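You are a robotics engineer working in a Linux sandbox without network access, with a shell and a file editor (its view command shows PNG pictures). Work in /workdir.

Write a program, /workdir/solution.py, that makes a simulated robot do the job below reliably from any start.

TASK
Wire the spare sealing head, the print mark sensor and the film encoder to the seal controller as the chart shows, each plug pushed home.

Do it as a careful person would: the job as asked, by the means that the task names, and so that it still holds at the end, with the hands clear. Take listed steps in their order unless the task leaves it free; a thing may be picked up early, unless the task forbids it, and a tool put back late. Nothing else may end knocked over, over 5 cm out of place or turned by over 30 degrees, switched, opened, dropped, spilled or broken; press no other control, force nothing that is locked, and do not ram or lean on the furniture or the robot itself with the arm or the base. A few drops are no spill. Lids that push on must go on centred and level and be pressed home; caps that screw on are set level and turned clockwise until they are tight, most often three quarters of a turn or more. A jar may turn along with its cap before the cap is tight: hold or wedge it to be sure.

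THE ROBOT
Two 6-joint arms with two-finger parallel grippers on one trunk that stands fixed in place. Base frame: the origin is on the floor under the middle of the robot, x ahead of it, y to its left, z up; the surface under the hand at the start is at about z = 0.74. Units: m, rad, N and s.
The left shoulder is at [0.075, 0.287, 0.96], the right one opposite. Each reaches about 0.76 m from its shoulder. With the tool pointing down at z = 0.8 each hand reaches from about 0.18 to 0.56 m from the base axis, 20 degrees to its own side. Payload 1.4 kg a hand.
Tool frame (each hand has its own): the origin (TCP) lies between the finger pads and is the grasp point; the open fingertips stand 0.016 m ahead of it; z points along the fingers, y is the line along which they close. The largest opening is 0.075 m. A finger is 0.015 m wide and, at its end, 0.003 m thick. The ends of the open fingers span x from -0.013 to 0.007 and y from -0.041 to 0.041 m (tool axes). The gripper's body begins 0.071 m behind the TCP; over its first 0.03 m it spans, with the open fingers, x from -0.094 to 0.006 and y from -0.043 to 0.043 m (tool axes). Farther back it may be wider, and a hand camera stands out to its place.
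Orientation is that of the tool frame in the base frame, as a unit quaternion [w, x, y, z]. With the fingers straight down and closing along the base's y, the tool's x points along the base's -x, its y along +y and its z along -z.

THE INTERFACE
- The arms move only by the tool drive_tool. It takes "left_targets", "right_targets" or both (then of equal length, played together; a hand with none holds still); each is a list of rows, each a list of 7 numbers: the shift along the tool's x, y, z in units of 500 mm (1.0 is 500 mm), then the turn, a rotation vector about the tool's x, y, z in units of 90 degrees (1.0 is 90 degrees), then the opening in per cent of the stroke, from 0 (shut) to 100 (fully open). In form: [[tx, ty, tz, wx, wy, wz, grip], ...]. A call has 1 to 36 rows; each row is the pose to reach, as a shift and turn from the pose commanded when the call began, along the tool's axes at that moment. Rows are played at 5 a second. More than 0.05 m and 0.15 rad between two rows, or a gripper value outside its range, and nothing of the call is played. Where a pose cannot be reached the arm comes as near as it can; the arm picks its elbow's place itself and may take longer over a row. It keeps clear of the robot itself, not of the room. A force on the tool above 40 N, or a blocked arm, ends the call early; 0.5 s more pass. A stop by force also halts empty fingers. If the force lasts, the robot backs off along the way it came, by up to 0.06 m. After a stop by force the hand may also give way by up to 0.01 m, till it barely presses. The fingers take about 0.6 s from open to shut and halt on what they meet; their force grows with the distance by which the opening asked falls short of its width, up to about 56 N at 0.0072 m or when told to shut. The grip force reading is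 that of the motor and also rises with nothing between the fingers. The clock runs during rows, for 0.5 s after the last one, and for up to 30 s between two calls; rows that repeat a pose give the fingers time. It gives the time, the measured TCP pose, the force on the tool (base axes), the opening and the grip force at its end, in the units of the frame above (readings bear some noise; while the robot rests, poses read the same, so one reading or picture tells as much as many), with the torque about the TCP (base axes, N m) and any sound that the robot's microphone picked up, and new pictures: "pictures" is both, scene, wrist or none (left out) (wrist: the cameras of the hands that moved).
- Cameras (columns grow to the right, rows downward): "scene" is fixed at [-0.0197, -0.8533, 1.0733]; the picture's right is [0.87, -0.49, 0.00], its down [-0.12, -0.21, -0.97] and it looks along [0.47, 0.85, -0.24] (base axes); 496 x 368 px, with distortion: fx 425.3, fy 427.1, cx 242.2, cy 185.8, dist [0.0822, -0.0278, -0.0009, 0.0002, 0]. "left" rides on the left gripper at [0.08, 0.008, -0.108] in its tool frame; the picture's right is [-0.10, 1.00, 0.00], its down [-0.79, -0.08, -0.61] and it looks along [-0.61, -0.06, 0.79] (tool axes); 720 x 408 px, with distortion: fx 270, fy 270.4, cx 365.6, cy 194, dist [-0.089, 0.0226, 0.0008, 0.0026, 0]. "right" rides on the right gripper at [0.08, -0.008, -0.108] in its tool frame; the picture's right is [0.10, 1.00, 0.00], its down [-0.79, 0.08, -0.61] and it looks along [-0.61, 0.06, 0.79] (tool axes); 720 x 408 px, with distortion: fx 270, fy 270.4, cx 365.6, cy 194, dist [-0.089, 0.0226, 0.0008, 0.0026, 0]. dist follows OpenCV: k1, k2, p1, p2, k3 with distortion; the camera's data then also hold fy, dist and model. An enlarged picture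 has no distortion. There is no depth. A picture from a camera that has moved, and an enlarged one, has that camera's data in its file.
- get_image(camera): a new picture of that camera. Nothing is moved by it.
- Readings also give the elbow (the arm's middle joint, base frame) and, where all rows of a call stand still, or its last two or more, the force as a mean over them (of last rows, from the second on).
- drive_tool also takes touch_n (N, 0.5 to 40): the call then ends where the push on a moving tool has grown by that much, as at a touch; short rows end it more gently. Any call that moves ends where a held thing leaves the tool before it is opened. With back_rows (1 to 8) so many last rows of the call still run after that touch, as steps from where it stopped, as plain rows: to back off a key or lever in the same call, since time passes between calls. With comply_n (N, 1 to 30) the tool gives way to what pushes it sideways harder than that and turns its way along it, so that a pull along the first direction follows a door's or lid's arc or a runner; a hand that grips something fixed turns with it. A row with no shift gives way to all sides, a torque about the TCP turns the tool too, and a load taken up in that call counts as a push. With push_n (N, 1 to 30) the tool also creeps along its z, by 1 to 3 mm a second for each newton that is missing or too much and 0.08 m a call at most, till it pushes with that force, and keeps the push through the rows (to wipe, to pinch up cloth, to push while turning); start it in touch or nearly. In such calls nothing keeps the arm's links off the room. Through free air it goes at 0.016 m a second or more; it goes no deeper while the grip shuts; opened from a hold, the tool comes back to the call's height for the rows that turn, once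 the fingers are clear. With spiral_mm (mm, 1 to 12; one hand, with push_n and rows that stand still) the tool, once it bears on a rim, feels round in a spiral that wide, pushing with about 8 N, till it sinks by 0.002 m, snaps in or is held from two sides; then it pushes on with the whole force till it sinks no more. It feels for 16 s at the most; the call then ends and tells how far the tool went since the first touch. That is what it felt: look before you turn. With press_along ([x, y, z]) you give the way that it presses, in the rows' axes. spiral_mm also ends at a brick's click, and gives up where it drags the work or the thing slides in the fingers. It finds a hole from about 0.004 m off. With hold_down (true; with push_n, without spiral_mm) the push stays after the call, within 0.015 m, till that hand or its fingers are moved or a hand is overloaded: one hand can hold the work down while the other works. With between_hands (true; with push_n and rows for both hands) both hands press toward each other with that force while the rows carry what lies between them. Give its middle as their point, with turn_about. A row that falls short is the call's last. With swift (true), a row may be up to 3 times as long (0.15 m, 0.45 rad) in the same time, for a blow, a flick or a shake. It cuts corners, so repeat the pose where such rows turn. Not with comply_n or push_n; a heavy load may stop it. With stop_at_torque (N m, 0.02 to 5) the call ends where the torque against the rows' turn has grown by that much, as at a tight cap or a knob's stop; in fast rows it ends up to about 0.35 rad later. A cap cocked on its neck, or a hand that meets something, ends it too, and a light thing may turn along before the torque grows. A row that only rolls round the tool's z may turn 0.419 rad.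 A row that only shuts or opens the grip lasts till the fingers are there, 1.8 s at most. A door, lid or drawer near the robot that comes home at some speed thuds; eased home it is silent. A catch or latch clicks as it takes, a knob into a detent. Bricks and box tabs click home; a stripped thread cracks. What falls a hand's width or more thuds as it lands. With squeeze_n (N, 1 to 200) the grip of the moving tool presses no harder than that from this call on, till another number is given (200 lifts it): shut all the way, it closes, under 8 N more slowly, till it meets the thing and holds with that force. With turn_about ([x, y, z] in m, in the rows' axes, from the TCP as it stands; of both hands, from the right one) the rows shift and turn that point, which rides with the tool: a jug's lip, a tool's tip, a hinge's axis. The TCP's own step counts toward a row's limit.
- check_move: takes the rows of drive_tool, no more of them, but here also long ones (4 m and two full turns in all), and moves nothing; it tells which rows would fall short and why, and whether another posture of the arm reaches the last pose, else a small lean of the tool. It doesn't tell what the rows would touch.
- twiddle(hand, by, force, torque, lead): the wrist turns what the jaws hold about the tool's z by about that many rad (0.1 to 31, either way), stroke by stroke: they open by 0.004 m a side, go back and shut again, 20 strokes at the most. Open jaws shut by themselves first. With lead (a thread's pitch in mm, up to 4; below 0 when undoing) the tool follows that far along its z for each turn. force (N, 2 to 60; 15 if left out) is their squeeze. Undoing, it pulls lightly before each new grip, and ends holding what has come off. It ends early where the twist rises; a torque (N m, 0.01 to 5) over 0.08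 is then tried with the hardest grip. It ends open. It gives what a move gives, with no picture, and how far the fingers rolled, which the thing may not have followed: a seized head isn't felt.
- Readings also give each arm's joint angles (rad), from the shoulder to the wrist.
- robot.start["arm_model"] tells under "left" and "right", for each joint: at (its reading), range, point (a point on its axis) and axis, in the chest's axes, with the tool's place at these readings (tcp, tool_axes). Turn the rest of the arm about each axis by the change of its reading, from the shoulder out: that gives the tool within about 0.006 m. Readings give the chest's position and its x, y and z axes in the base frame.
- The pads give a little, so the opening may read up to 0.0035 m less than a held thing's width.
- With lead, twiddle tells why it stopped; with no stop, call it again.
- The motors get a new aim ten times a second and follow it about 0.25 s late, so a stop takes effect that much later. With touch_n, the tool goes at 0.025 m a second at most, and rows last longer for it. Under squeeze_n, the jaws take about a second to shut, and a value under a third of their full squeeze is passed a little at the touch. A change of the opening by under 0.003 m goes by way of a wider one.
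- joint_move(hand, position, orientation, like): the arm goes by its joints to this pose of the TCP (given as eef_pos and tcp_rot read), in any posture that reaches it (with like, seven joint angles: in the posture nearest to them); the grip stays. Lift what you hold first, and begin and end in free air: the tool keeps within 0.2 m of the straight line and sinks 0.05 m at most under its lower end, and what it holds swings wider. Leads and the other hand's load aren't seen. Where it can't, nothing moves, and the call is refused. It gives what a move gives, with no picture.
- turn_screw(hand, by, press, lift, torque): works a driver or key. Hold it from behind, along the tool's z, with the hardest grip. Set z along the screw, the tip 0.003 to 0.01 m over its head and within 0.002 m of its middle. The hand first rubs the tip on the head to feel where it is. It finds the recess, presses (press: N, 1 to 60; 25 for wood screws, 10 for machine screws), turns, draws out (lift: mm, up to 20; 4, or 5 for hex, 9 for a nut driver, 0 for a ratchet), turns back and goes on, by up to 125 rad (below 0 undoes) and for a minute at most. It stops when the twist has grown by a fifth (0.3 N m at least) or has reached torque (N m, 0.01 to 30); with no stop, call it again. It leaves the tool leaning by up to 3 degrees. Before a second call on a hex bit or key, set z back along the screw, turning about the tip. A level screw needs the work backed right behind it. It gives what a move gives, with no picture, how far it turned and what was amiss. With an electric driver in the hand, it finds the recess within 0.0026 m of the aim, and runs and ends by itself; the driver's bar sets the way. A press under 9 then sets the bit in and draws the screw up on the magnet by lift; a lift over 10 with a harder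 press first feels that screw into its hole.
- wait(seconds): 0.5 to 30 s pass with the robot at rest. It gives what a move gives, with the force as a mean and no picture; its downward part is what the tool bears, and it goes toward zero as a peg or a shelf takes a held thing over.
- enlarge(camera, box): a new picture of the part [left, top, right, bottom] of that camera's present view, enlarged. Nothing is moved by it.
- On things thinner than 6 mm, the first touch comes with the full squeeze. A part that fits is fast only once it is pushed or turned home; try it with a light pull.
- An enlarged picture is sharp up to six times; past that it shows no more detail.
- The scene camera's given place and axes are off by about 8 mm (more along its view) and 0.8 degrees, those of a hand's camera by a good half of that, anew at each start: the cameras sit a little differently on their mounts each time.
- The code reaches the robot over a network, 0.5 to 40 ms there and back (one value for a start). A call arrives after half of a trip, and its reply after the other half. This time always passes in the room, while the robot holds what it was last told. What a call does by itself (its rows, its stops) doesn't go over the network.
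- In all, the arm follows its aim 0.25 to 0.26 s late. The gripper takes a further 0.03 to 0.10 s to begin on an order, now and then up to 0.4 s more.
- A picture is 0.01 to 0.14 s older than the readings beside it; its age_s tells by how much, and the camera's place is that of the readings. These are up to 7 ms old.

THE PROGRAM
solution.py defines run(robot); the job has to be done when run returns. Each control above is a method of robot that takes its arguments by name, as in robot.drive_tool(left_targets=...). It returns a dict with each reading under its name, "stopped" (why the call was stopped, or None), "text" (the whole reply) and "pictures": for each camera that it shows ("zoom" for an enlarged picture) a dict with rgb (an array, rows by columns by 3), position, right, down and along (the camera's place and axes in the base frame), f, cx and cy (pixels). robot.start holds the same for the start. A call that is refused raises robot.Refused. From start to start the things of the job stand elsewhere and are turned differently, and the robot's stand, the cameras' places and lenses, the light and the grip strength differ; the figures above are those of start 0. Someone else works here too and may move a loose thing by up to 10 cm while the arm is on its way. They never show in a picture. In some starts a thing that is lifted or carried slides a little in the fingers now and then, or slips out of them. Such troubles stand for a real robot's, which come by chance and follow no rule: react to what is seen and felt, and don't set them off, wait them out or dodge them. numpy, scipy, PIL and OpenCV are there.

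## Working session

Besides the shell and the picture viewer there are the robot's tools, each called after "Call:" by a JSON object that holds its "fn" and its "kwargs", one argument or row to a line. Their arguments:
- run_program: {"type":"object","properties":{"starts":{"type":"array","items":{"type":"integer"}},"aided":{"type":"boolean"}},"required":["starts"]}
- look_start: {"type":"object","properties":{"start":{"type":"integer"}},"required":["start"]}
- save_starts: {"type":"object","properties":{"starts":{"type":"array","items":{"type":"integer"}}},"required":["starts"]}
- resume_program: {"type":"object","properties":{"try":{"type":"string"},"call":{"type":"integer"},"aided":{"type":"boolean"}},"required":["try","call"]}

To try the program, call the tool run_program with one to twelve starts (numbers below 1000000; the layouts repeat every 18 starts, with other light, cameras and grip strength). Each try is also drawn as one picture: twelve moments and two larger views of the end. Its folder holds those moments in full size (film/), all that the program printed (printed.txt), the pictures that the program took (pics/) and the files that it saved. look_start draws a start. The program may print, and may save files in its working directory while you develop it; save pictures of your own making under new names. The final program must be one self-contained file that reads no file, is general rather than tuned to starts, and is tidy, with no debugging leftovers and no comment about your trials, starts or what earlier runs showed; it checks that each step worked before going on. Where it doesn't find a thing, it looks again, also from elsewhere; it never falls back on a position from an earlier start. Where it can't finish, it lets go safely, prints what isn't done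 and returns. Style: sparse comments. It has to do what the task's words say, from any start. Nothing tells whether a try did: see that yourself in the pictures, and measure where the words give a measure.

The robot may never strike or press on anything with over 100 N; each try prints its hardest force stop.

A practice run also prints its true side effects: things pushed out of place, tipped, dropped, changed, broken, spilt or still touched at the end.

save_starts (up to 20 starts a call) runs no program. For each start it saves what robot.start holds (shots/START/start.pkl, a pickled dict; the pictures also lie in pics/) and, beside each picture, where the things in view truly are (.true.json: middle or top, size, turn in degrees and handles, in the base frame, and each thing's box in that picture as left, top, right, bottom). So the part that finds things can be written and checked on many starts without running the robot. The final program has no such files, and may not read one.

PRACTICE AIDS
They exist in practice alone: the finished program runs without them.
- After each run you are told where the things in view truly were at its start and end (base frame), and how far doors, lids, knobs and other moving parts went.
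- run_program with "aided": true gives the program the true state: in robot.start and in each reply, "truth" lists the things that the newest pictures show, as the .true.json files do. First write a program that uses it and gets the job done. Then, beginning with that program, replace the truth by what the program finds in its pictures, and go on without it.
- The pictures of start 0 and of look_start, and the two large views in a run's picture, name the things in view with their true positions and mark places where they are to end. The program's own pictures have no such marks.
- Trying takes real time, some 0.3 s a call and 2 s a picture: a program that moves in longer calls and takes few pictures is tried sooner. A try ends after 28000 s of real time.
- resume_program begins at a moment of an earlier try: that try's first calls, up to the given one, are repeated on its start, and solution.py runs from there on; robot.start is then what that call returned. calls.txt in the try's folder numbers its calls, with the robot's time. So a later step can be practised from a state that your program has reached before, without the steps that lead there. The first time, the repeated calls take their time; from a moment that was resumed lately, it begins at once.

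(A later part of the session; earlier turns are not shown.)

View /workdir/my/left_6.png

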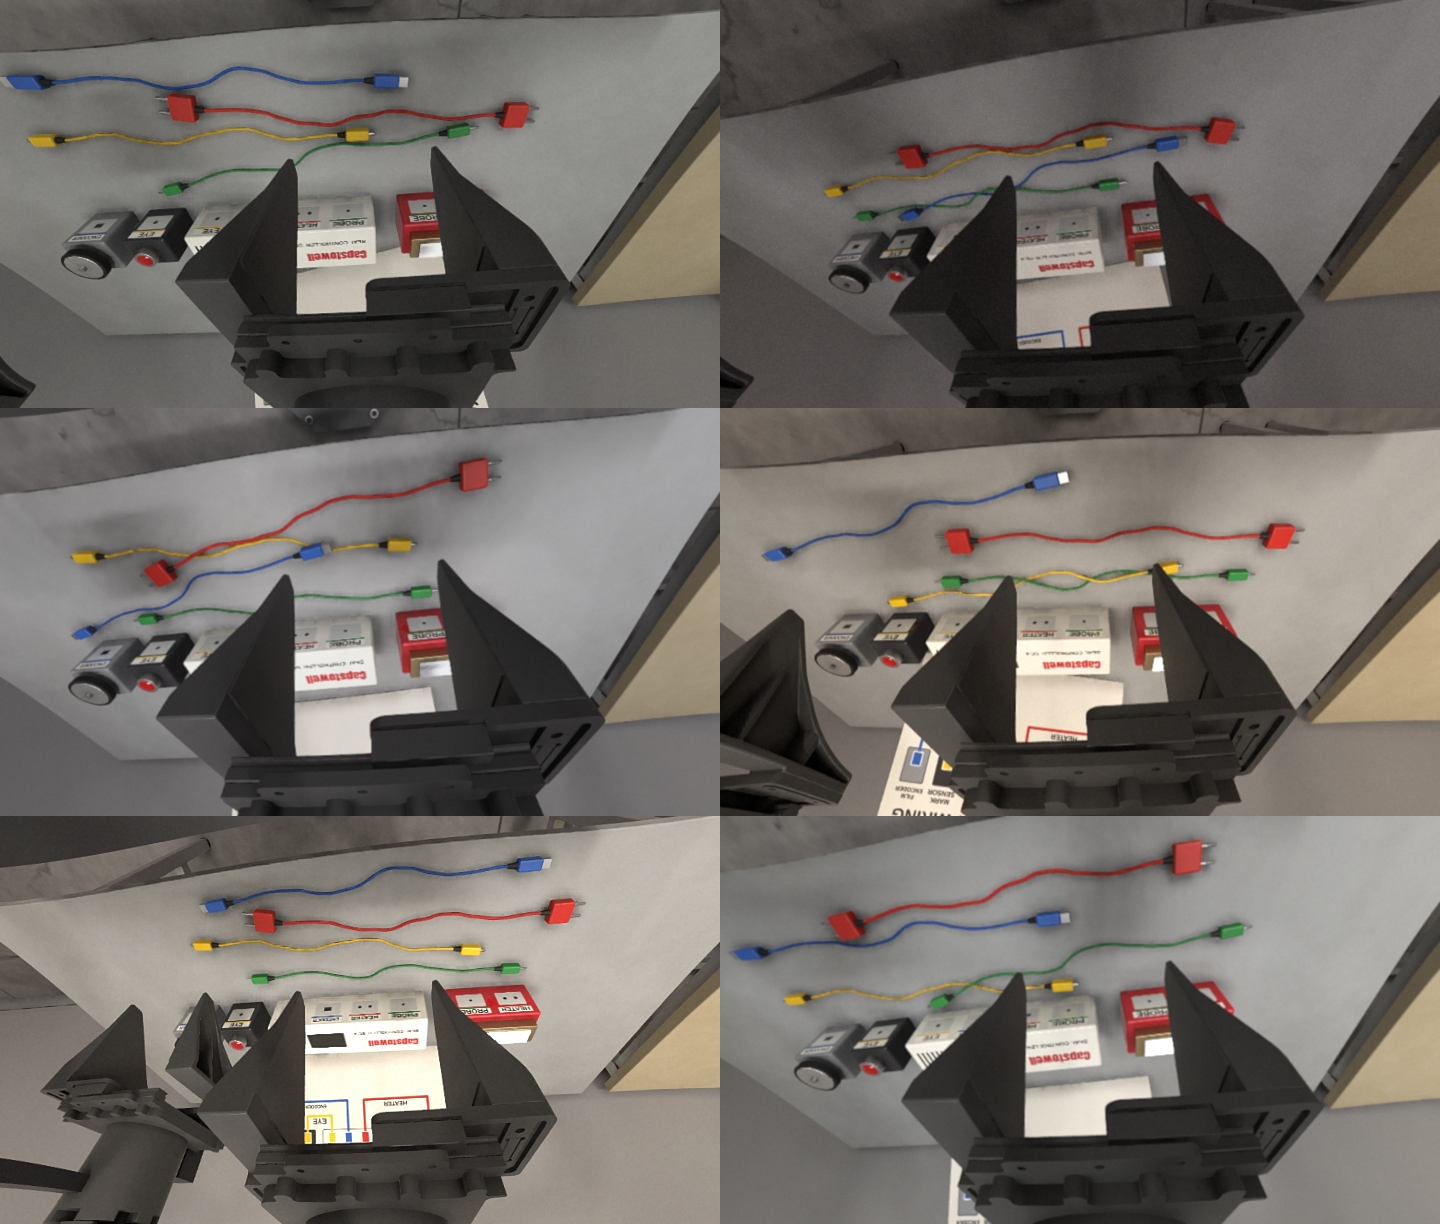

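View /workdir/my/left_12.png

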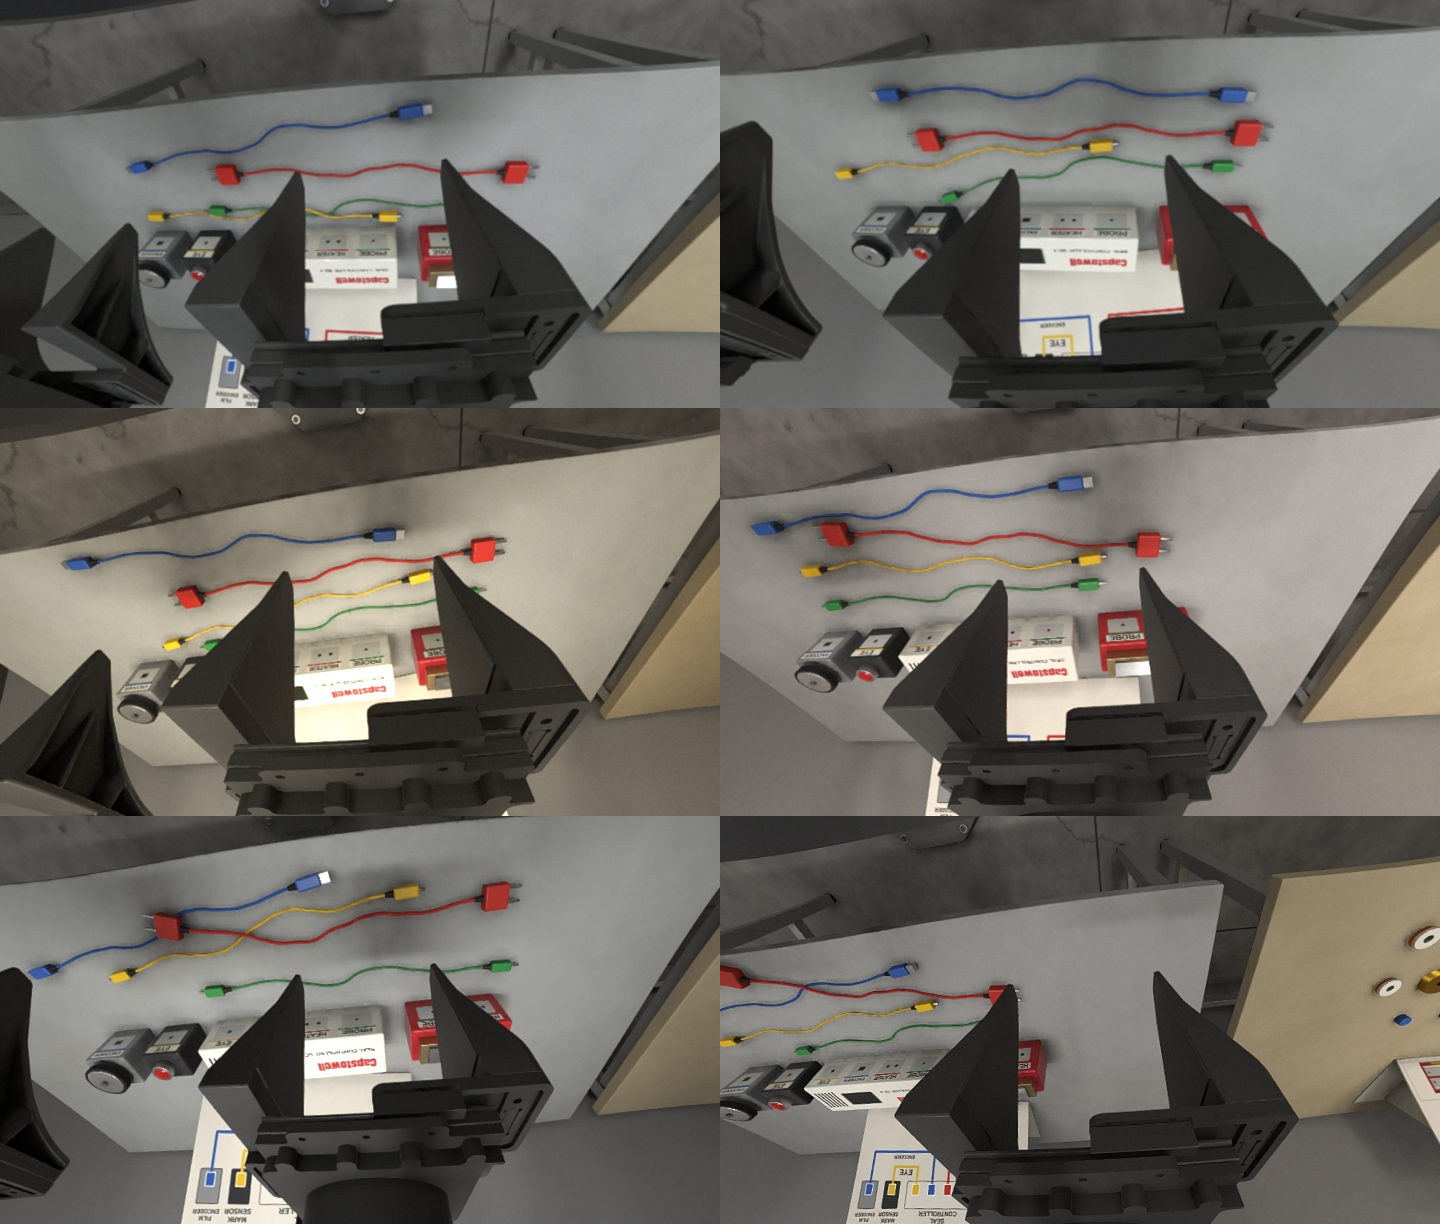

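View /workdir/runs/002_start5/pics/000_scene.png

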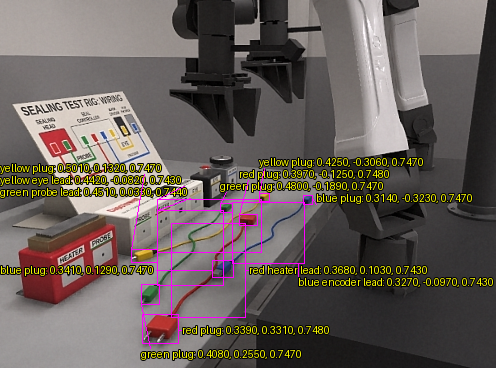

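```bash
cd /workdir; ls -R runs | head -30; grep -o '{"name": "wiring chart[^}]*}' shots/4/pics/*.true.json; python3 -c "
import pickle
for i in range(18):
    d=pickle.load(open(f'shots/{i}/start.pkl','rb'))
    p=d['pictures']
    print(i,[ (c,p[c]['f'],p[c]['fy'],p[c]['cx'],p[c]['cy'],p[c]['rgb'].shape) for c in p])
"; python3 -c "import cv2,scipy,numpy,PIL;print(cv2.__version__,scipy.__version__,numpy.__version__,PIL.__version__)"; python3 -c "import matplotlib; print(matplotlib.__version__)"; python3 -c "import mujoco"; which gcc
```

```text
runs:
002_start5

runs/002_start5:
pics

runs/002_start5/pics:
000_left.json
000_left.png
000_right.json
000_right.png
000_scene.json
000_scene.png
shots/4/pics/000_left.true.json:{"name": "wiring chart", "centre": [0.717, -0.021, 0.873], "size": [0.42, 0.193, 0.265], "yaw": -94.0, "tilt": 0, "foot_top_z": [0.74, 1.005], "box": [161, 243, 395, 419]}
shots/4/pics/000_right.true.json:{"name": "wiring chart", "centre": [0.717, -0.021, 0.873], "size": [0.42, 0.193, 0.265], "yaw": -94.0, "tilt": 0, "foot_top_z": [0.74, 1.005], "box": [285, 221, 507, 411]}
shots/4/pics/000_scene.true.json:{"name": "wiring chart", "centre": [0.717, -0.021, 0.873], "size": [0.42, 0.193, 0.265], "yaw": -94.0, "tilt": 0, "foot_top_z": [0.74, 1.005], "box": [299, 86, 490, 272]}
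0 [('scene', 425.3, 427.1, 242.2, 185.8, (368, 496, 3)), ('right', 270.0, 270.4, 365.6, 194.0, (408, 720, 3)), ('left', 270.0, 270.4, 365.6, 194.0, (408, 720, 3))]
1 [('scene', 492.8, 494.9, 242.2, 185.8, (368, 496, 3)), ('right', 270.0, 270.4, 365.6, 194.0, (408, 720, 3)), ('left', 270.0, 270.4, 365.6, 194.0, (408, 720, 3))]
2 [('scene', 466.3, 468.3, 242.2, 185.8, (368, 496, 3)), ('right', 270.0, 270.4, 365.6, 194.0, (408, 720, 3)), ('left', 270.0, 270.4, 365.6, 194.0, (408, 720, 3))]
3 [('scene', 483.5, 485.6, 242.2, 185.8, (368, 496, 3)), ('right', 270.0, 270.4, 365.6, 194.0, (408, 720, 3)), ('left', 270.0, 270.4, 365.6, 194.0, (408, 720, 3))]
4 [('scene', 455.3, 457.3, 242.2, 185.8, (368, 496, 3)), ('right', 270.0, 270.4, 365.6, 194.0, (408, 720, 3)), ('left', 270.0, 270.4, 365.6, 194.0, (408, 720, 3))]
5 [('scene', 470.4, 472.4, 242.2, 185.8, (368, 496, 3)), ('right', 270.0, 270.4, 365.6, 194.0, (408, 720, 3)), ('left', 270.0, 270.4, 365.6, 194.0, (408, 720, 3))]
6 [('scene', 396.7, 398.4, 242.2, 185.8, (368, 496, 3)), ('right', 270.0, 270.4, 365.6, 194.0, (408, 720, 3)), ('left', 270.0, 270.4, 365.6, 194.0, (408, 720, 3))]
7 [('scene', 449.1, 451.0, 242.2, 185.8, (368, 496, 3)), ('right', 270.0, 270.4, 365.6, 194.0, (408, 720, 3)), ('left', 270.0, 270.4, 365.6, 194.0, (408, 720, 3))]
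8 [('scene', 492.8, 494.9, 242.2, 185.8, (368, 496, 3)), ('right', 270.0, 270.4, 365.6, 194.0, (408, 720, 3)), ('left', 270.0, 270.4, 365.6, 194.0, (408, 720, 3))]
9 [('scene', 415.4, 417.2, 242.2, 185.8, (368, 496, 3)), ('right', 270.0, 270.4, 365.6, 194.0, (408, 720, 3)), ('left', 270.0, 270.4, 365.6, 194.0, (408, 720, 3))]
10 [('scene', 405.3, 407.0, 242.2, 185.8, (368, 496, 3)), ('right', 270.0, 270.4, 365.6, 194.0, (408, 720, 3)), ('left', 270.0, 270.4, 365.6, 194.0, (408, 720, 3))]
11 [('scene', 412.3, 414.1, 242.2, 185.8, (368, 496, 3)), ('right', 270.0, 270.4, 365.6, 194.0, (408, 720, 3)), ('left', 270.0, 270.4, 365.6, 194.0, (408, 720, 3))]
12 [('scene', 426.7, 428.5, 242.2, 185.8, (368, 496, 3)), ('right', 270.0, 270.4, 365.6, 194.0, (408, 720, 3)), ('left', 270.0, 270.4, 365.6, 194.0, (408, 720, 3))]
13 [('scene', 414.9, 416.7, 242.2, 185.8, (368, 496, 3)), ('right', 270.0, 270.4, 365.6, 194.0, (408, 720, 3)), ('left', 270.0, 270.4, 365.6, 194.0, (408, 720, 3))]
14 [('scene', 401.6, 403.4, 242.2, 185.8, (368, 496, 3)), ('right', 270.0, 270.4, 365.6, 194.0, (408, 720, 3)), ('left', 270.0, 270.4, 365.6, 194.0, (408, 720, 3))]
15 [('scene', 475.4, 477.5, 242.2, 185.8, (368, 496, 3)), ('right', 270.0, 270.4, 365.6, 194.0, (408, 720, 3)), ('left', 270.0, 270.4, 365.6, 194.0, (408, 720, 3))]
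16 [('scene', 417.2, 418.9, 242.2, 185.8, (368, 496, 3)), ('right', 270.0, 270.4, 365.6, 194.0, (408, 720, 3)), ('left', 270.0, 270.4, 365.6, 194.0, (408, 720, 3))]
17 [('scene', 462.4, 464.4, 242.2, 185.8, (368, 496, 3)), ('right', 270.0, 270.4, 365.6, 194.0, (408, 720, 3)), ('left', 270.0, 270.4, 365.6, 194.0, (408, 720, 3))]
4.12.0 1.16.1 2.3.5 12.3.0Traceback (most recent call last):
  File "<string>", line 1, in <module>
    import matplotlib; print(matplotlib.__version__)
    ^^^^^^^^^^^^^^^^^
ModuleNotFoundError: No module named 'matplotlib'
which: no gcc in (/usr/local/sbin:/usr/local/bin:/usr/sbin:/usr/bin:/sbin:/bin)
```

```bash
mkdir -p /workdir/dev; cd /workdir/dev; cat > base.py <<'EOF'
import pickle, time
import numpy as np, cv2
from scipy.spatial.transform import Rotation as Rot

def quat2R(q): return Rot.from_quat([q[1],q[2],q[3],q[0]]).as_matrix()
def R2quat(R):
    q=Rot.from_matrix(R).as_quat(); return [float(q[3]),float(q[0]),float(q[1]),float(q[2])]
def rv(v): return Rot.from_rotvec(v).as_matrix()
def logR(R): return Rot.from_matrix(R).as_rotvec()
DOWN=np.diag([-1.,1,-1])
def toolR(yaw,tilt): return rv([0,0,np.radians(yaw)])@rv([0,-np.radians(tilt),0])@DOWN
LOG=[]
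class Bot:
    def __init__(s,robot):
        s.r=robot; s.last=dict(robot.start); s.cmd={}; s.grip={'left':100,'right':100}
        for h in ('left','right'): s.cmd[h]=s.pose(h)
        LOG.append(('start',{},robot.start))
    def pose(s,h): return np.array(s.last[h+'_eef_pos']),quat2R(s.last[h+'_tcp_rot'])
    def call(s,name,**k):
        o=getattr(s.r,name)(**k); s.last.update(o); LOG.append((name,k,o)); return o
    def goto(s,h,p,R,grip=None,step=0.04,astep=0.12,hold=0,**k):
        p=np.array(p,float)
        if grip is not None: s.grip[h]=grip
        while True:
            p0,R0=s.cmd[h]
            d=R0.T@(p-p0); w=logR(R0.T@R)
            n=int(max(1,np.ceil(np.linalg.norm(d)/step),np.ceil(np.linalg.norm(w)/astep)))
            m=min(n,36-hold)
            rows=[[*(d*i/n/0.5),*(w*i/n/(np.pi/2)),s.grip[h]] for i in range(1,m+1)]
            rows+=[rows[-1]]*hold
            rows=[[float(x) for x in r] for r in rows]
            o=s.call('drive_tool',**{h+'_targets':rows},**k)
            s.cmd[h]=(p0+R0@d*m/n,R0@rv(w*m/n))
            if m==n or o['stopped']: break
        pm,Rm=s.pose(h)
        print(h,'t=%.1f'%o['time'],'cmd',np.round(s.cmd[h][0],4),'err mm',np.round((pm-s.cmd[h][0])*1e3,1),'deg',np.round(np.degrees(logR(Rm@s.cmd[h][1].T)),1),'F',o[h+'_force'],'w',o[h+'_width'],o['stopped'] or '')
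        return o
    def pic(s,cam): return s.call('get_image',camera=cam)
    def zoom(s,cam,box): return s.call('enlarge',camera=cam,box=[int(b) for b in box])
def save(): pickle.dump(LOG,open('log.pkl','wb'))
EOF
cat > e1.py <<'EOF'
def run(robot):
    import os
    print(os.getcwd(), os.listdir('.'), os.path.exists('/workdir/dev/base.py'))
    b=Bot(robot)
    try:
        b.goto('right',[0.3,-0.35,0.98],toolR(0,0))
        o=b.goto('left',[0.40,0.20,0.86],toolR(0,25),pictures='both')
        print(o['text'])
        o=b.goto('left',[0.40,0.20,0.80],toolR(0,25),pictures='both')
        o=b.zoom('left',[250,60,490,196]); print(o['text']); print({k:v for k,v in o['pictures']['zoom'].items() if k!='rgb'},o['pictures']['zoom']['rgb'].shape, o.keys())
        o=b.zoom('left',[300,100,420,220]); print(o['pictures']['zoom']['rgb'].shape)
        o=b.zoom('scene',[130,60,300,200]); print(o['pictures']['zoom']['rgb'].shape)
        o=b.zoom('scene',[330,100,496,220]); print(o['pictures']['zoom']['rgb'].shape)
        o=b.goto('left',[0.40,0.03,0.80],toolR(0,25),pictures='both')
        o=b.zoom('left',[250,60,490,196])
        b.goto('left',[0.3,0.35,0.95],toolR(0,0))
        b.goto('right',[0.40,-0.1,0.86],toolR(0,25))
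        o=b.goto('right',[0.40,-0.1,0.80],toolR(0,25),pictures='both')
        o=b.zoom('right',[250,60,490,196])
        o=b.goto('right',[0.40,-0.24,0.80],toolR(0,25),pictures='both')
        o=b.zoom('right',[250,60,490,196])
        print(o.get('truth'))
    finally: save()
EOF
cat base.py e1.py > ../solution.py
```

```text
(no output)
```

Call:
{"fn": "run_program", "kwargs": {
  "starts": [0],
  "aided": true
}}

```text
start 0: the program ran to its end; ended at 13 s after 15 calls; force stops 0; side effects: none; picture: runs/003_start0/film.png
truly, at the start (base frame, m): green probe lead middle [0.413, 0.049, 0.743]; green plug middle [0.4, 0.276, 0.747], turned 4.0 degrees; green plug middle [0.421, -0.178, 0.747], turned -179.0 degrees; red heater lead middle [0.322, 0.066, 0.744]; red plug middle [0.302, 0.294, 0.748], turned 4.0 degrees; red plug middle [0.376, -0.156, 0.748], turned -157.0 degrees; blue encoder lead middle [0.334, -0.174, 0.743]; blue plug middle [0.352, 0.052, 0.747], turned -9.0 degrees; blue plug middle [0.327, -0.401, 0.747], turned 178.0 degrees; yellow eye lead middle [0.434, -0.159, 0.743]; yellow plug middle [0.442, 0.065, 0.747], turned -2.0 degrees; yellow plug middle [0.424, -0.383, 0.747], turned 176.0 degrees
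truly, at the end (base frame, m): green probe lead middle [0.413, 0.049, 0.743]; green plug middle [0.4, 0.276, 0.747], turned 4.0 degrees; green plug middle [0.421, -0.178, 0.747], turned -179.0 degrees; red heater lead middle [0.322, 0.066, 0.744]; red plug middle [0.302, 0.294, 0.748], turned 4.0 degrees; red plug middle [0.376, -0.156, 0.748], turned -157.0 degrees; blue encoder lead middle [0.334, -0.174, 0.743]; blue plug middle [0.352, 0.052, 0.747], turned -9.0 degrees; blue plug middle [0.327, -0.401, 0.747], turned 178.0 degrees; yellow eye lead middle [0.434, -0.159, 0.743]; yellow plug middle [0.442, 0.065, 0.747], turned -2.0 degrees; yellow plug middle [0.424, -0.383, 0.747], turned 176.0 degrees; wiring chart middle [0.745, -0.175, 0.873], turned -78.0 degrees
 [-0.3  0.  -0.1] F [-1.0, 1.0, -0.5] w 0.0751 
left t=8.4 cmd [0.3  0.35 0.95] err mm [-0.7 -1.7 -1. ] deg [0.3 0.2 0.3] F [-2.2, 0.2, 0.0] w 0.0751 
right t=10.6 cmd [ 0.4  -0.1   0.86] err mm [ 0.1 -1.1  0.2] deg [0.  0.3 0.4] F [-1.8, -1.9, -0.9] w 0.0751 
right t=11.4 cmd [ 0.4 -0.1  0.8] err mm [ 1.5 -0.2  2.2] deg [0.3 0.  0.2] F [0.5, -0.7, 0.0] w 0.0751 
right t=12.8 cmd [ 0.4  -0.24  0.8 ] err mm [ 0.1  0.9 -0.6] deg [-0.3  0.3 -0.2] F [0.9, 0.1, 0.1] w 0.0751 
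[{'name': 'green probe lead', 'centre': [0.413, 0.049, 0.743], 'corners': [[0.42, -0.151, 0.747], [0.42, -0.151, 0.747], [0.402, 0.249, 0.747], [0.402, 0.249, 0.747]], 'top_z': 0.747}, {'name': 'green plug', 'centre': [0.4, 0.276, 0.747], 'size': [0.016, 0.014, 0.058], 'yaw': 4.0, 'tilt': 90, 'foot_top_z': [0.74, 0.754]}, {'name': 'green plug', 'centre': [0.421, -0.178, 0.747], 'size': [0.016, 0.014, 0.058], 'yaw': -179.0, 'tilt': 90, 'foot_top_z': [0.74, 0.754]}, {'name': 'red heater lead', 'centre': [0.322, 0.066, 0.744], 'corners': [[0.365, -0.128, 0.749], [0.365, -0.128, 0.749], [0.305, 0.264, 0.748], [0.305, 0.264, 0.748]], 'top_z': 0.749}, {'name': 'red plug', 'centre': [0.302, 0.294, 0.748], 'size': [0.034, 0.016, 0.063], 'yaw': 4.0, 'tilt': 90, 'foot_top_z': [0.74, 0.756]}, {'name': 'red plug', 'centre': [0.376, -0.156, 0.748], 'size': [0.034, 0.016, 0.063], 'yaw': -157.0, 'tilt': 89, 'foot_top_z': [0.74, 0.757]}, {'name': 'blue encoder lead', 'centre': [0.334, -0.174, 0.743], 'corners': [[0.328, -0.375, 0.747], [0.348, 0.026, 0.747], [0.348, 0.026, 0.747], [0.328, -0.375, 0.747]], 'top_z': 0.747}, {'name': 'blue plug', 'centre': [0.352, 0.052, 0.747], 'size': [0.016, 0.015, 0.057], 'yaw': -9.0, 'tilt': 90, 'foot_top_z': [0.74, 0.755]}, {'name': 'blue plug', 'centre': [0.327, -0.401, 0.747], 'size': [0.016, 0.015, 0.057], 'yaw': 178.0, 'tilt': 90, 'foot_top_z': [0.74, 0.755]}, {'name': 'yellow eye lead', 'centre': [0.434, -0.159, 0.743], 'corners': [[0.425, -0.359, 0.747], [0.425, -0.359, 0.747], [0.441, 0.04, 0.747], [0.441, 0.04, 0.747]], 'top_z': 0.747}, {'name': 'yellow plug', 'centre': [0.442, 0.065, 0.747], 'size': [0.015, 0.015, 0.054], 'yaw': -2.0, 'tilt': 90, 'foot_top_z': [0.74, 0.755]}, {'name': 'yellow plug', 'centre': [0.424, -0.383, 0.747], 'size':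 [0.015, 0.015, 0.054], 'yaw': 176.0, 'tilt': 90, 'foot_top_z': [0.74, 0.755]}, {'name': 'wiring chart', 'centre': [0.745, -0.175, 0.873], 'size': [0.42, 0.193, 0.265], 'yaw': -78.0, 'tilt': 0, 'foot_top_z': [0.74, 1.005]}]
```

```bash
cd /workdir/runs/003_start0; ls . pics; cut -c1-400 printed.txt | head -60; cat calls.txt | cut -c1-200
```

```text
.:
calls.txt
film
film.png
log.pkl
pics
printed.txt
solution.py

pics:
000_left.json
000_left.png
000_right.json
000_right.png
000_scene.json
000_scene.png
002_left.json
002_left.png
002_scene.json
002_scene.png
003_left.json
003_left.png
003_scene.json
003_scene.png
004_zoom.json
004_zoom.png
005_zoom.json
005_zoom.png
006_zoom.json
006_zoom.png
007_zoom.json
007_zoom.png
008_left.json
008_left.png
008_scene.json
008_scene.png
009_zoom.json
009_zoom.png
012_right.json
012_right.png
012_scene.json
012_scene.png
013_zoom.json
013_zoom.png
014_right.json
014_right.png
014_scene.json
014_scene.png
015_zoom.json
015_zoom.png
/workdir/runs/003_start0 ['.link', 'solution.py', 'printed.txt', 'pics'] True
right t=1.6 cmd [ 0.3  -0.35  0.98] err mm [-1.   0.4  2.7] deg [-0.5 -0.1 -0.2] F [-0.2, 0.4, 0.0] w 0.0751 
left t=3.3 cmd [0.4  0.2  0.86] err mm [ 1.5 -4.5  1. ] deg [-0.2 -0.3  0.1] F [0.2, -0.2, 0.5] w 0.0751 
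time: 3.3
left_eef_pos: [0.4015, 0.1955, 0.861]
left_tcp_rot: [0.219, -0.001, 0.976, -0.002]
left_force: [0.2, -0.2, 0.5]
left_ft_torque: [0.01, 0.0, -0.02]
left_width: 0.0751
left_grasp_force: 0.2
left_joint angles: [0.325, 0.211, 0.0, 2.098, 0.41, 1.705, 0.295]
left_elbow: [0.131, 0.276, 1.2181]
right_eef_pos: [0.2989, -0.3496, 0.9828]
right_tcp_rot: [0.001, 0.002, 1.0, -0.004]
right_force: [0.4, 0.0, 0.0]
right_ft_torque: [-0.03, -0.01, -0.03]
right_width: 0.0751
right_grasp_force: 0.1
right_joint angles: [-0.171, 0.054, 0.0, 1.759, 1.325, 1.578, -0.166]
right_elbow: [0.0938, -0.3061, 1.224]
left joints allow a turn about the tool's z of: [2.443, -1.745]
chest position: [-0.0, -0.0, 0.96]
chest axes: [[1.0, 0.0, 0.0], [0.0, 1.0, 0.0], [0.0, 0.0, 1.0]]
left t=4.3 cmd [0.4 0.2 0.8] err mm [ 1.  -2.7  1.6] deg [-0.2 -0.3  0.2] F [-0.1, 0.1, 1.1] w 0.0751 
2.89 times; it has an f, cx and cy of its own
{'position': array([0.2836, 0.205 , 0.8653]), 'right': array([0.0844, 0.9956, 0.0389]), 'down': array([ 0.4494, -0.0729,  0.8904]), 'along': array([ 0.8893, -0.0577, -0.4537]), 'f': 779.1, 'cx': 348.2, 'cy': 403.9, 'age_s': 0.052} (411, 720, 3) dict_keys(['stopped', 'text', '2.89 times; it has an f, cx and cy of its own', 'truth', 'pictures'])
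(411, 720, 3)
(369, 496, 3)
(369, 496, 3)
left t=5.9 cmd [0.4  0.03 0.8 ] err mm [ 0.  -1.5  0.5] deg [-0.3  0.  -0.1] F [-1.0, 1.0, -0.5] w 0.0751 
left t=8.4 cmd [0.3  0.35 0.95] err mm [-0.7 -1.7 -1. ] deg [0.3 0.2 0.3] F [-2.2, 0.2, 0.0] w 0.0751 
right t=10.6 cmd [ 0.4  -0.1   0.86] err mm [ 0.1 -1.1  0.2] deg [0.  0.3 0.4] F [-1.8, -1.9, -0.9] w 0.0751 
right t=11.4 cmd [ 0.4 -0.1  0.8] err mm [ 1.5 -0.2  2.2] deg [0.3 0.  0.2] F [0.5, -0.7, 0.0] w 0.0751 
right t=12.8 cmd [ 0.4  -0.24  0.8 ] err mm [ 0.1  0.9 -0.6] deg [-0.3  0.3 -0.2] F [0.9, 0.1, 0.1] w 0.0751 
[{'name': 'green probe lead', 'centre': [0.413, 0.049, 0.743], 'corners': [[0.42, -0.151, 0.747], [0.42, -0.151, 0.747], [0.402, 0.249, 0.747], [0.402, 0.249, 0.747]], 'top_z': 0.747}, {'name': 'green plug', 'centre': [0.4, 0.276, 0.747], 'size': [0.016, 0.014, 0.058], 'yaw': 4.0, 'tilt': 90, 'foot_top_z': [0.74, 0.754]}, {'name': 'green plug', 'centre': [0.421, -0.178, 0.747], 'size': [0.016, 0.0
1 1.6 s drive_tool
2 3.3 s drive_tool
3 4.3 s drive_tool
4 4.3 s enlarge
5 4.3 s enlarge
6 4.4 s enlarge
7 4.4 s enlarge
8 5.9 s drive_tool
9 5.9 s enlarge
10 8.4 s drive_tool
11 10.6 s drive_tool
12 11.4 s drive_tool
13 11.5 s enlarge
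14 12.8 s drive_tool
15 12.9 s enlarge
```

```bash
cd /workdir; cat > dev/mont.py <<'EOF'
import sys,cv2,numpy as np
def mont(ims,cols,out,scale=1.0):
    h=max(i.shape[0] for i in ims); w=max(i.shape[1] for i in ims)
    rows=-(-len(ims)//cols)
    M=np.zeros((rows*h,cols*w,3),np.uint8)
    for k,i in enumerate(ims):
        if i.ndim==2: i=np.dstack([i]*3)
        M[k//cols*h:k//cols*h+i.shape[0],k%cols*w:k%cols*w+i.shape[1]]=i
    if scale!=1: M=cv2.resize(M,None,fx=scale,fy=scale,interpolation=cv2.INTER_AREA)
    cv2.imwrite(out,M)
if __name__=='__main__':
    out,cols,scale=sys.argv[1],int(sys.argv[2]),float(sys.argv[3])
    ims=[]
    for f in sys.argv[4:]:
        i=cv2.imread(f)
        if i.shape[1]==720: i=np.ascontiguousarray(i[::-1,::-1])
        cv2.putText(i,f.split('/')[-1][:-4],(5,15),0,0.5,(0,255,255),1)
        ims.append(i)
    mont(ims,cols,out,scale)
EOF
cd runs/003_start0/pics; python3 /workdir/dev/mont.py /workdir/my/m.png 2 1 003_left.png 004_zoom.png 008_left.png 009_zoom.png 012_right.png 013_zoom.png 014_right.png 015_zoom.png; python3 /workdir/dev/mont.py /workdir/my/m2.png 3 1 003_scene.png 007_zoom.png 014_scene.png
```

```text
(no output)
```

View /workdir/my/m.png

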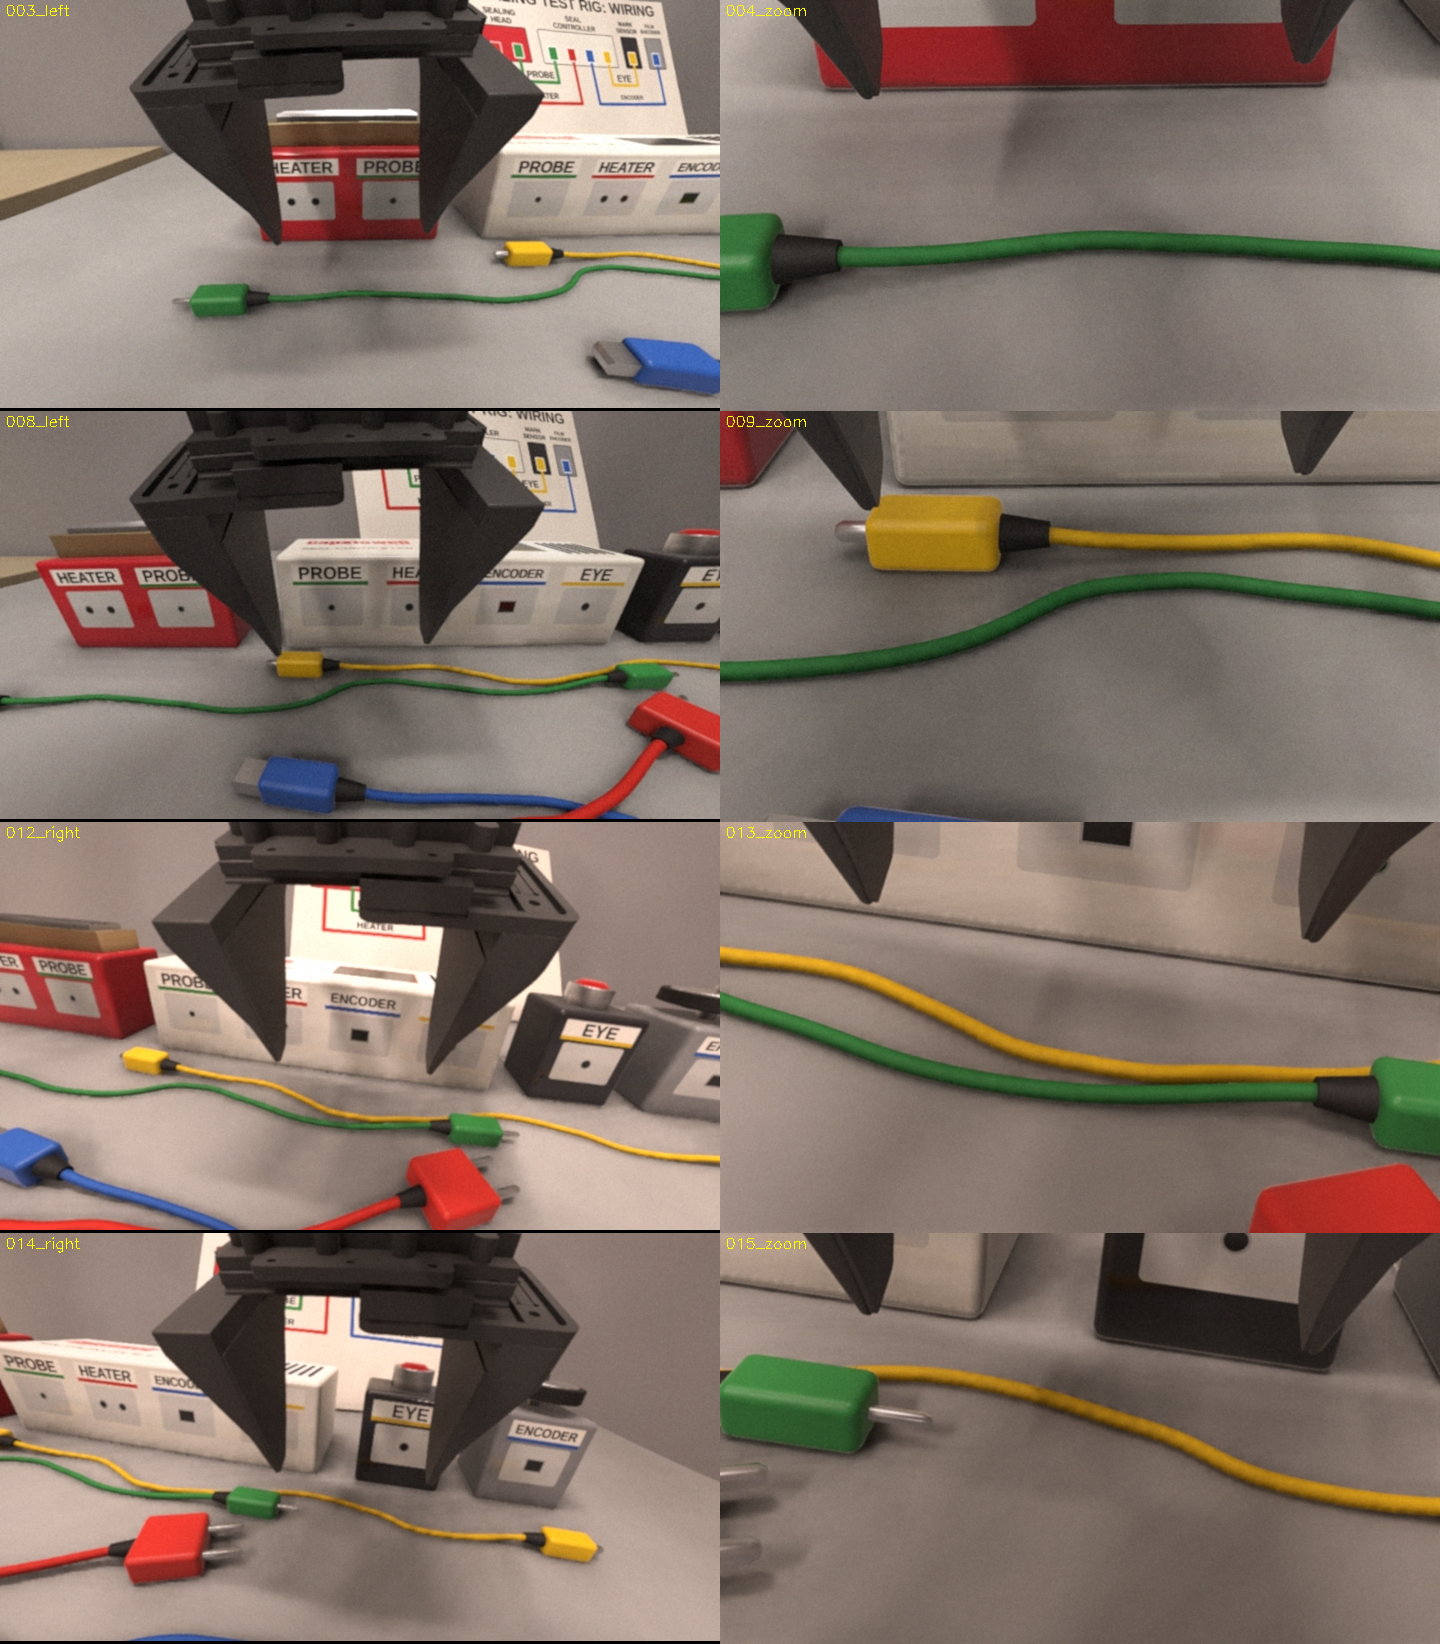

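View /workdir/my/m2.png

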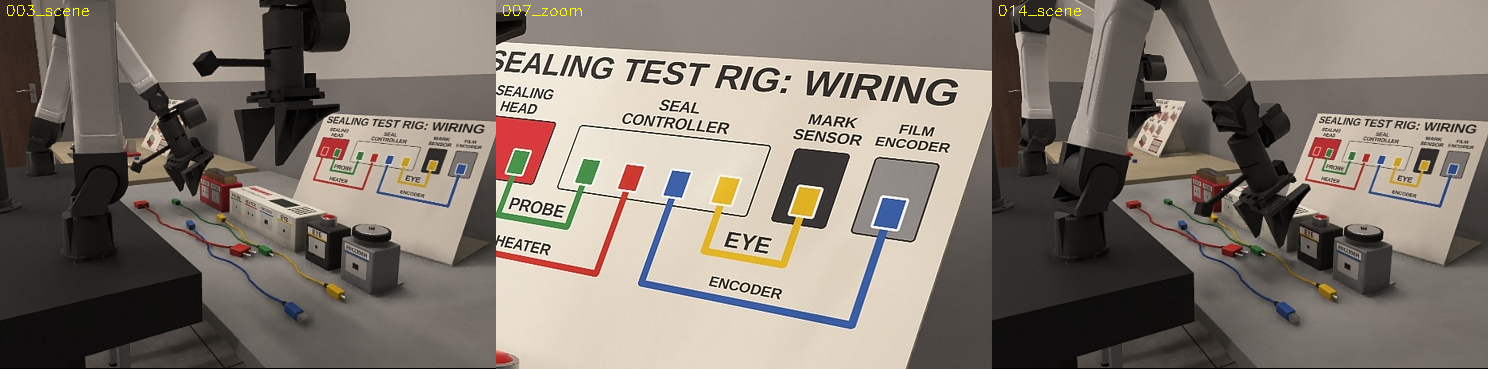

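```bash
cd /workdir/dev; cat >> base.py <<'EOF'
def proj(pic,P):
    P=np.atleast_2d(P)-pic['position']
    c=np.stack([P@pic['right'],P@pic['down'],P@pic['along']],1)
    x,y=c[:,0]/c[:,2],c[:,1]/c[:,2]
    if pic.get('dist') is not None:
        k1,k2,p1,p2,k3=pic['dist']; r=x*x+y*y; g=1+k1*r+k2*r*r+k3*r**3
        x,y=x*g+2*p1*x*y+p2*(r+2*x*x),y*g+p1*(r+2*y*y)+2*p2*x*y
    return np.stack([pic['f']*x+pic['cx'],pic.get('fy',pic['f'])*y+pic['cy']],1)
def zoom_at(b,cam,pic,P,k):
    H,W=pic['rgb'].shape[:2]; u,v=proj(pic,P)[0]; w,h=W/k,H/k
    u=np.clip(u-w/2,0,W-w); v=np.clip(v-h/2,0,H-h)
    return b.zoom(cam,[u,v,u+w,v+h])
EOF
cat > e2.py <<'EOF'
def run(robot):
    b=Bot(robot)
    try:
        b.goto('left',[0.3,0.4,0.98],toolR(0,0))
        sc=robot.start['pictures']['scene']
        p=np.array([0.33,-0.2,0.98]); d=p-sc['position']
        yaw=np.degrees(np.arctan2(d[1],d[0]))-90
        o=b.goto('right',p,toolR(yaw,0),grip=20,pictures='both')
        zoom_at(b,'scene',o['pictures']['scene'],p+[0.02,0,0.05],3)
        zoom_at(b,'scene',o['pictures']['scene'],p+[0.02,0,0.02],6)
        b.goto('right',[0.3,-0.4,0.98],toolR(0,0),grip=100)
        for h,ys in (('left',(0.245,0.18,0.07,0.01)),('right',(-0.05,-0.11,-0.21,-0.285))):
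            b.goto(h,[0.40,ys[0],0.86],toolR(0,30))
            for y in ys:
                for x,z,t,yaw in ((0.42,0.80,30,0),(0.38,0.83,15,20),(0.38,0.83,15,-20)):
                    S=np.array([0.485,y,0.772])
                    o=b.goto(h,[x,y-(0.485-x)*np.tan(np.radians(yaw)),z],toolR(yaw,t),pictures='wrist',hold=2)
                    zoom_at(b,h,o['pictures'][h],S+[0,0,0.005],3)
            b.goto(h,[0.3,0.4 if h=='left' else -0.4,0.98],toolR(0,0))
        for P in ([0.352,0.052,0.747],[0.442,0.065,0.747],[0.4,0.276,0.747],[0.302,0.294,0.748]):
            P=np.array(P)
            for yaw,t,d in ((0,0,[-0.0,0,0.06]),(0,30,[0.02,0,0.045]),(-70,20,[0.0,0,0.05])):
                o=b.goto('left',P+d,toolR(yaw,t),pictures='wrist',hold=2)
                zoom_at(b,'left',o['pictures']['left'],P,3)
    finally: save()
EOF
cat base.py e2.py > ../solution.py
```

```text
(no output)
```

Call:
{"fn": "run_program", "kwargs": {
  "starts": [0],
  "aided": true
}}

```text
start 0: the program ran to its end; ended at 91 s after 81 calls; force stops 0; side effects: none; picture: runs/004_start0/film.png
truly, at the start (base frame, m): green probe lead middle [0.413, 0.049, 0.743]; green plug middle [0.4, 0.276, 0.747], turned 4.0 degrees; green plug middle [0.421, -0.178, 0.747], turned -179.0 degrees; red heater lead middle [0.322, 0.066, 0.744]; red plug middle [0.302, 0.294, 0.748], turned 4.0 degrees; red plug middle [0.376, -0.156, 0.748], turned -157.0 degrees; blue encoder lead middle [0.334, -0.174, 0.743]; blue plug middle [0.352, 0.052, 0.747], turned -9.0 degrees; blue plug middle [0.327, -0.401, 0.747], turned 178.0 degrees; yellow eye lead middle [0.434, -0.159, 0.743]; yellow plug middle [0.442, 0.065, 0.747], turned -2.0 degrees; yellow plug middle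 [0.424, -0.383, 0.747], turned 176.0 degrees
truly, at the end (base frame, m): green probe lead middle [0.413, 0.049, 0.743]; green plug middle [0.4, 0.276, 0.747], turned 4.0 degrees; green plug middle [0.421, -0.178, 0.747], turned -179.0 degrees; red heater lead middle [0.322, 0.066, 0.744]; red plug middle [0.302, 0.294, 0.748], turned 4.0 degrees; red plug middle [0.376, -0.156, 0.748], turned -157.0 degrees; blue encoder lead middle [0.334, -0.174, 0.743]; blue plug middle [0.352, 0.052, 0.747], turned -9.0 degrees; blue plug middle [0.327, -0.401, 0.747], turned 178.0 degrees; yellow eye lead middle [0.434, -0.159, 0.743]; yellow plug middle [0.442, 0.065, 0.747], turned -2.0 degrees; yellow plug middle [0.424, -0.383, 0.747], turned 176.0 degrees
F [-0.5, -1.7, -0.2] w 0.0748 
right t=41.5 cmd [ 0.42 -0.11  0.8 ] err mm [ 1.7 -0.4 -4.4] deg [-0.3  0.3 -0.1] F [0.3, 0.0, -0.1] w 0.0748 
right t=43.2 cmd [ 0.38   -0.1482  0.83  ] err mm [-0.2  0.5 -4.8] deg [-0.1  0.5 -0.3] F [-0.2, -0.1, -0.5] w 0.0748 
right t=45.4 cmd [ 0.38   -0.0718  0.83  ] err mm [ 0.7 -0.5  0.7] deg [ 0.3 -0.2 -0.1] F [-0.8, -0.7, 0.4] w 0.0748 
right t=47.2 cmd [ 0.42 -0.21  0.8 ] err mm [-0.8 -1.7 -2.9] deg [-0.2  0.5 -0.3] F [0.9, -0.6, 0.3] w 0.0748 
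right t=48.9 cmd [ 0.38   -0.2482  0.83  ] err mm [-1.3 -0.5 -3.2] deg [-0.1  0.4 -0.3] F [-1.0, 0.6, -0.1] w 0.0748 
right t=51.0 cmd [ 0.38   -0.1718  0.83  ] err mm [ 0.5 -0.1  0.3] deg [0.2 0.  0.1] F [-1.0, -0.4, -0.2] w 0.0748 
right t=52.8 cmd [ 0.42  -0.285  0.8  ] err mm [-0.4 -1.7  0.2] deg [-0.4 -0.1 -0.3] F [1.0, -0.1, 0.1] w 0.0748 
right t=54.5 cmd [ 0.38   -0.3232  0.83  ] err mm [-1.9  0.9 -1.5] deg [-0.2  0.3 -0. ] F [0.1, 0.4, -0.5] w 0.0748 
right t=56.6 cmd [ 0.38   -0.2468  0.83  ] err mm [-0.9 -0.1  0.2] deg [ 0.2 -0.1  0.4] F [-0.5, 0.2, 0.4] w 0.0748 
right t=58.4 cmd [ 0.3  -0.4   0.98] err mm [-1.4  0.8 -1.4] deg [-0.1  0.1 -0.2] F [0.1, 0.2, -0.3] w 0.0748 
left t=61.3 cmd [0.352 0.052 0.807] err mm [0.7 0.1 2.7] deg [-0.6  0.1  0.1] F [-0.6, -0.3, 0.4] w 0.0751 
left t=63.2 cmd [0.372 0.052 0.792] err mm [-0.9  0.9 -2.1] deg [0.1 0.3 0. ] F [1.9, -0.7, 0.2] w 0.0751 
left t=66.4 cmd [0.352 0.052 0.797] err mm [-0.9 -0.3  0.2] deg [ 0.1 -0.2  0. ] F [-0.3, 0.6, 0.0] w 0.0751 
left t=69.5 cmd [0.442 0.065 0.807] err mm [-1.2 -1.4  1.5] deg [-0.3 -0.  -0.6] F [-0.7, 0.6, 0.1] w 0.0751 
left t=71.4 cmd [0.462 0.065 0.792] err mm [-7.6  0.  -1. ] deg [-0.1  2.3 -1. ] F [-2.2, 0.9, 2.4] w 0.0748 
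left t=74.6 cmd [0.442 0.065 0.797] err mm [ 1.7 20.  -0.6] deg [ 3.4 -0.1  2.7] F [-0.4, 3.7, 0.0] w 0.0751 
left t=77.7 cmd [0.4   0.276 0.807] err mm [-0.2 -2.   0.2] deg [-0.1  0.1 -0.2] F [0.6, -0.1, 0.6] w 0.0751 
left t=79.7 cmd [0.42  0.276 0.792] err mm [ 0.4 -0.2 -1. ] deg [-0.1  0.5  0.1] F [1.9, 0.4, -0.3] w 0.0751 
left t=82.8 cmd [0.4   0.276 0.797] err mm [-0.9  1.5  0.6] deg [ 0.  -0.2  0.3] F [-2.0, -0.2, 0.4] w 0.0751 
left t=86.0 cmd [0.302 0.294 0.808] err mm [ 1.4 -1.1 -1.6] deg [-0.2 -0.3 -0.3] F [0.7, -0.2, 0.4] w 0.0751 
left t=87.9 cmd [0.322 0.294 0.793] err mm [-0.5  0.1  0.2] deg [-0.2  0.3 -0.1] F [-1.1, 0.2, 0.8] w 0.0751 
left t=91.0 cmd [0.302 0.294 0.798] err mm [-0.2  1.5  0.5] deg [ 0.2 -0.2  0.3] F [-1.7, 0.0, -0.4] w 0.0751
```

```bash
cd /workdir/runs/004_start0/pics; ls *zoom.png | tr '\n' ' '; python3 /workdir/dev/mont.py /workdir/my/m.png 2 1.0 003_zoom.png 004_zoom.png; python3 /workdir/dev/mont.py /workdir/my/m2.png 3 0.7 $(ls *zoom.png | tail -12)
```

```text
003_zoom.png 004_zoom.png 008_zoom.png 011_zoom.png 013_zoom.png 015_zoom.png 018_zoom.png 020_zoom.png 022_zoom.png 025_zoom.png 027_zoom.png 029_zoom.png 032_zoom.png 034_zoom.png 039_zoom.png 041_zoom.png 044_zoom.png 046_zoom.png 048_zoom.png 051_zoom.png 053_zoom.png 055_zoom.png 058_zoom.png 060_zoom.png 062_zoom.png 065_zoom.png 068_zoom.png 071_zoom.png 073_zoom.png 076_zoom.png 078_zoom.png 081_zoom.png 083_zoom.png 086_zoom.png 088_zoom.png 091_zoom.png 093_zoom.png 096_zoom.png 
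```

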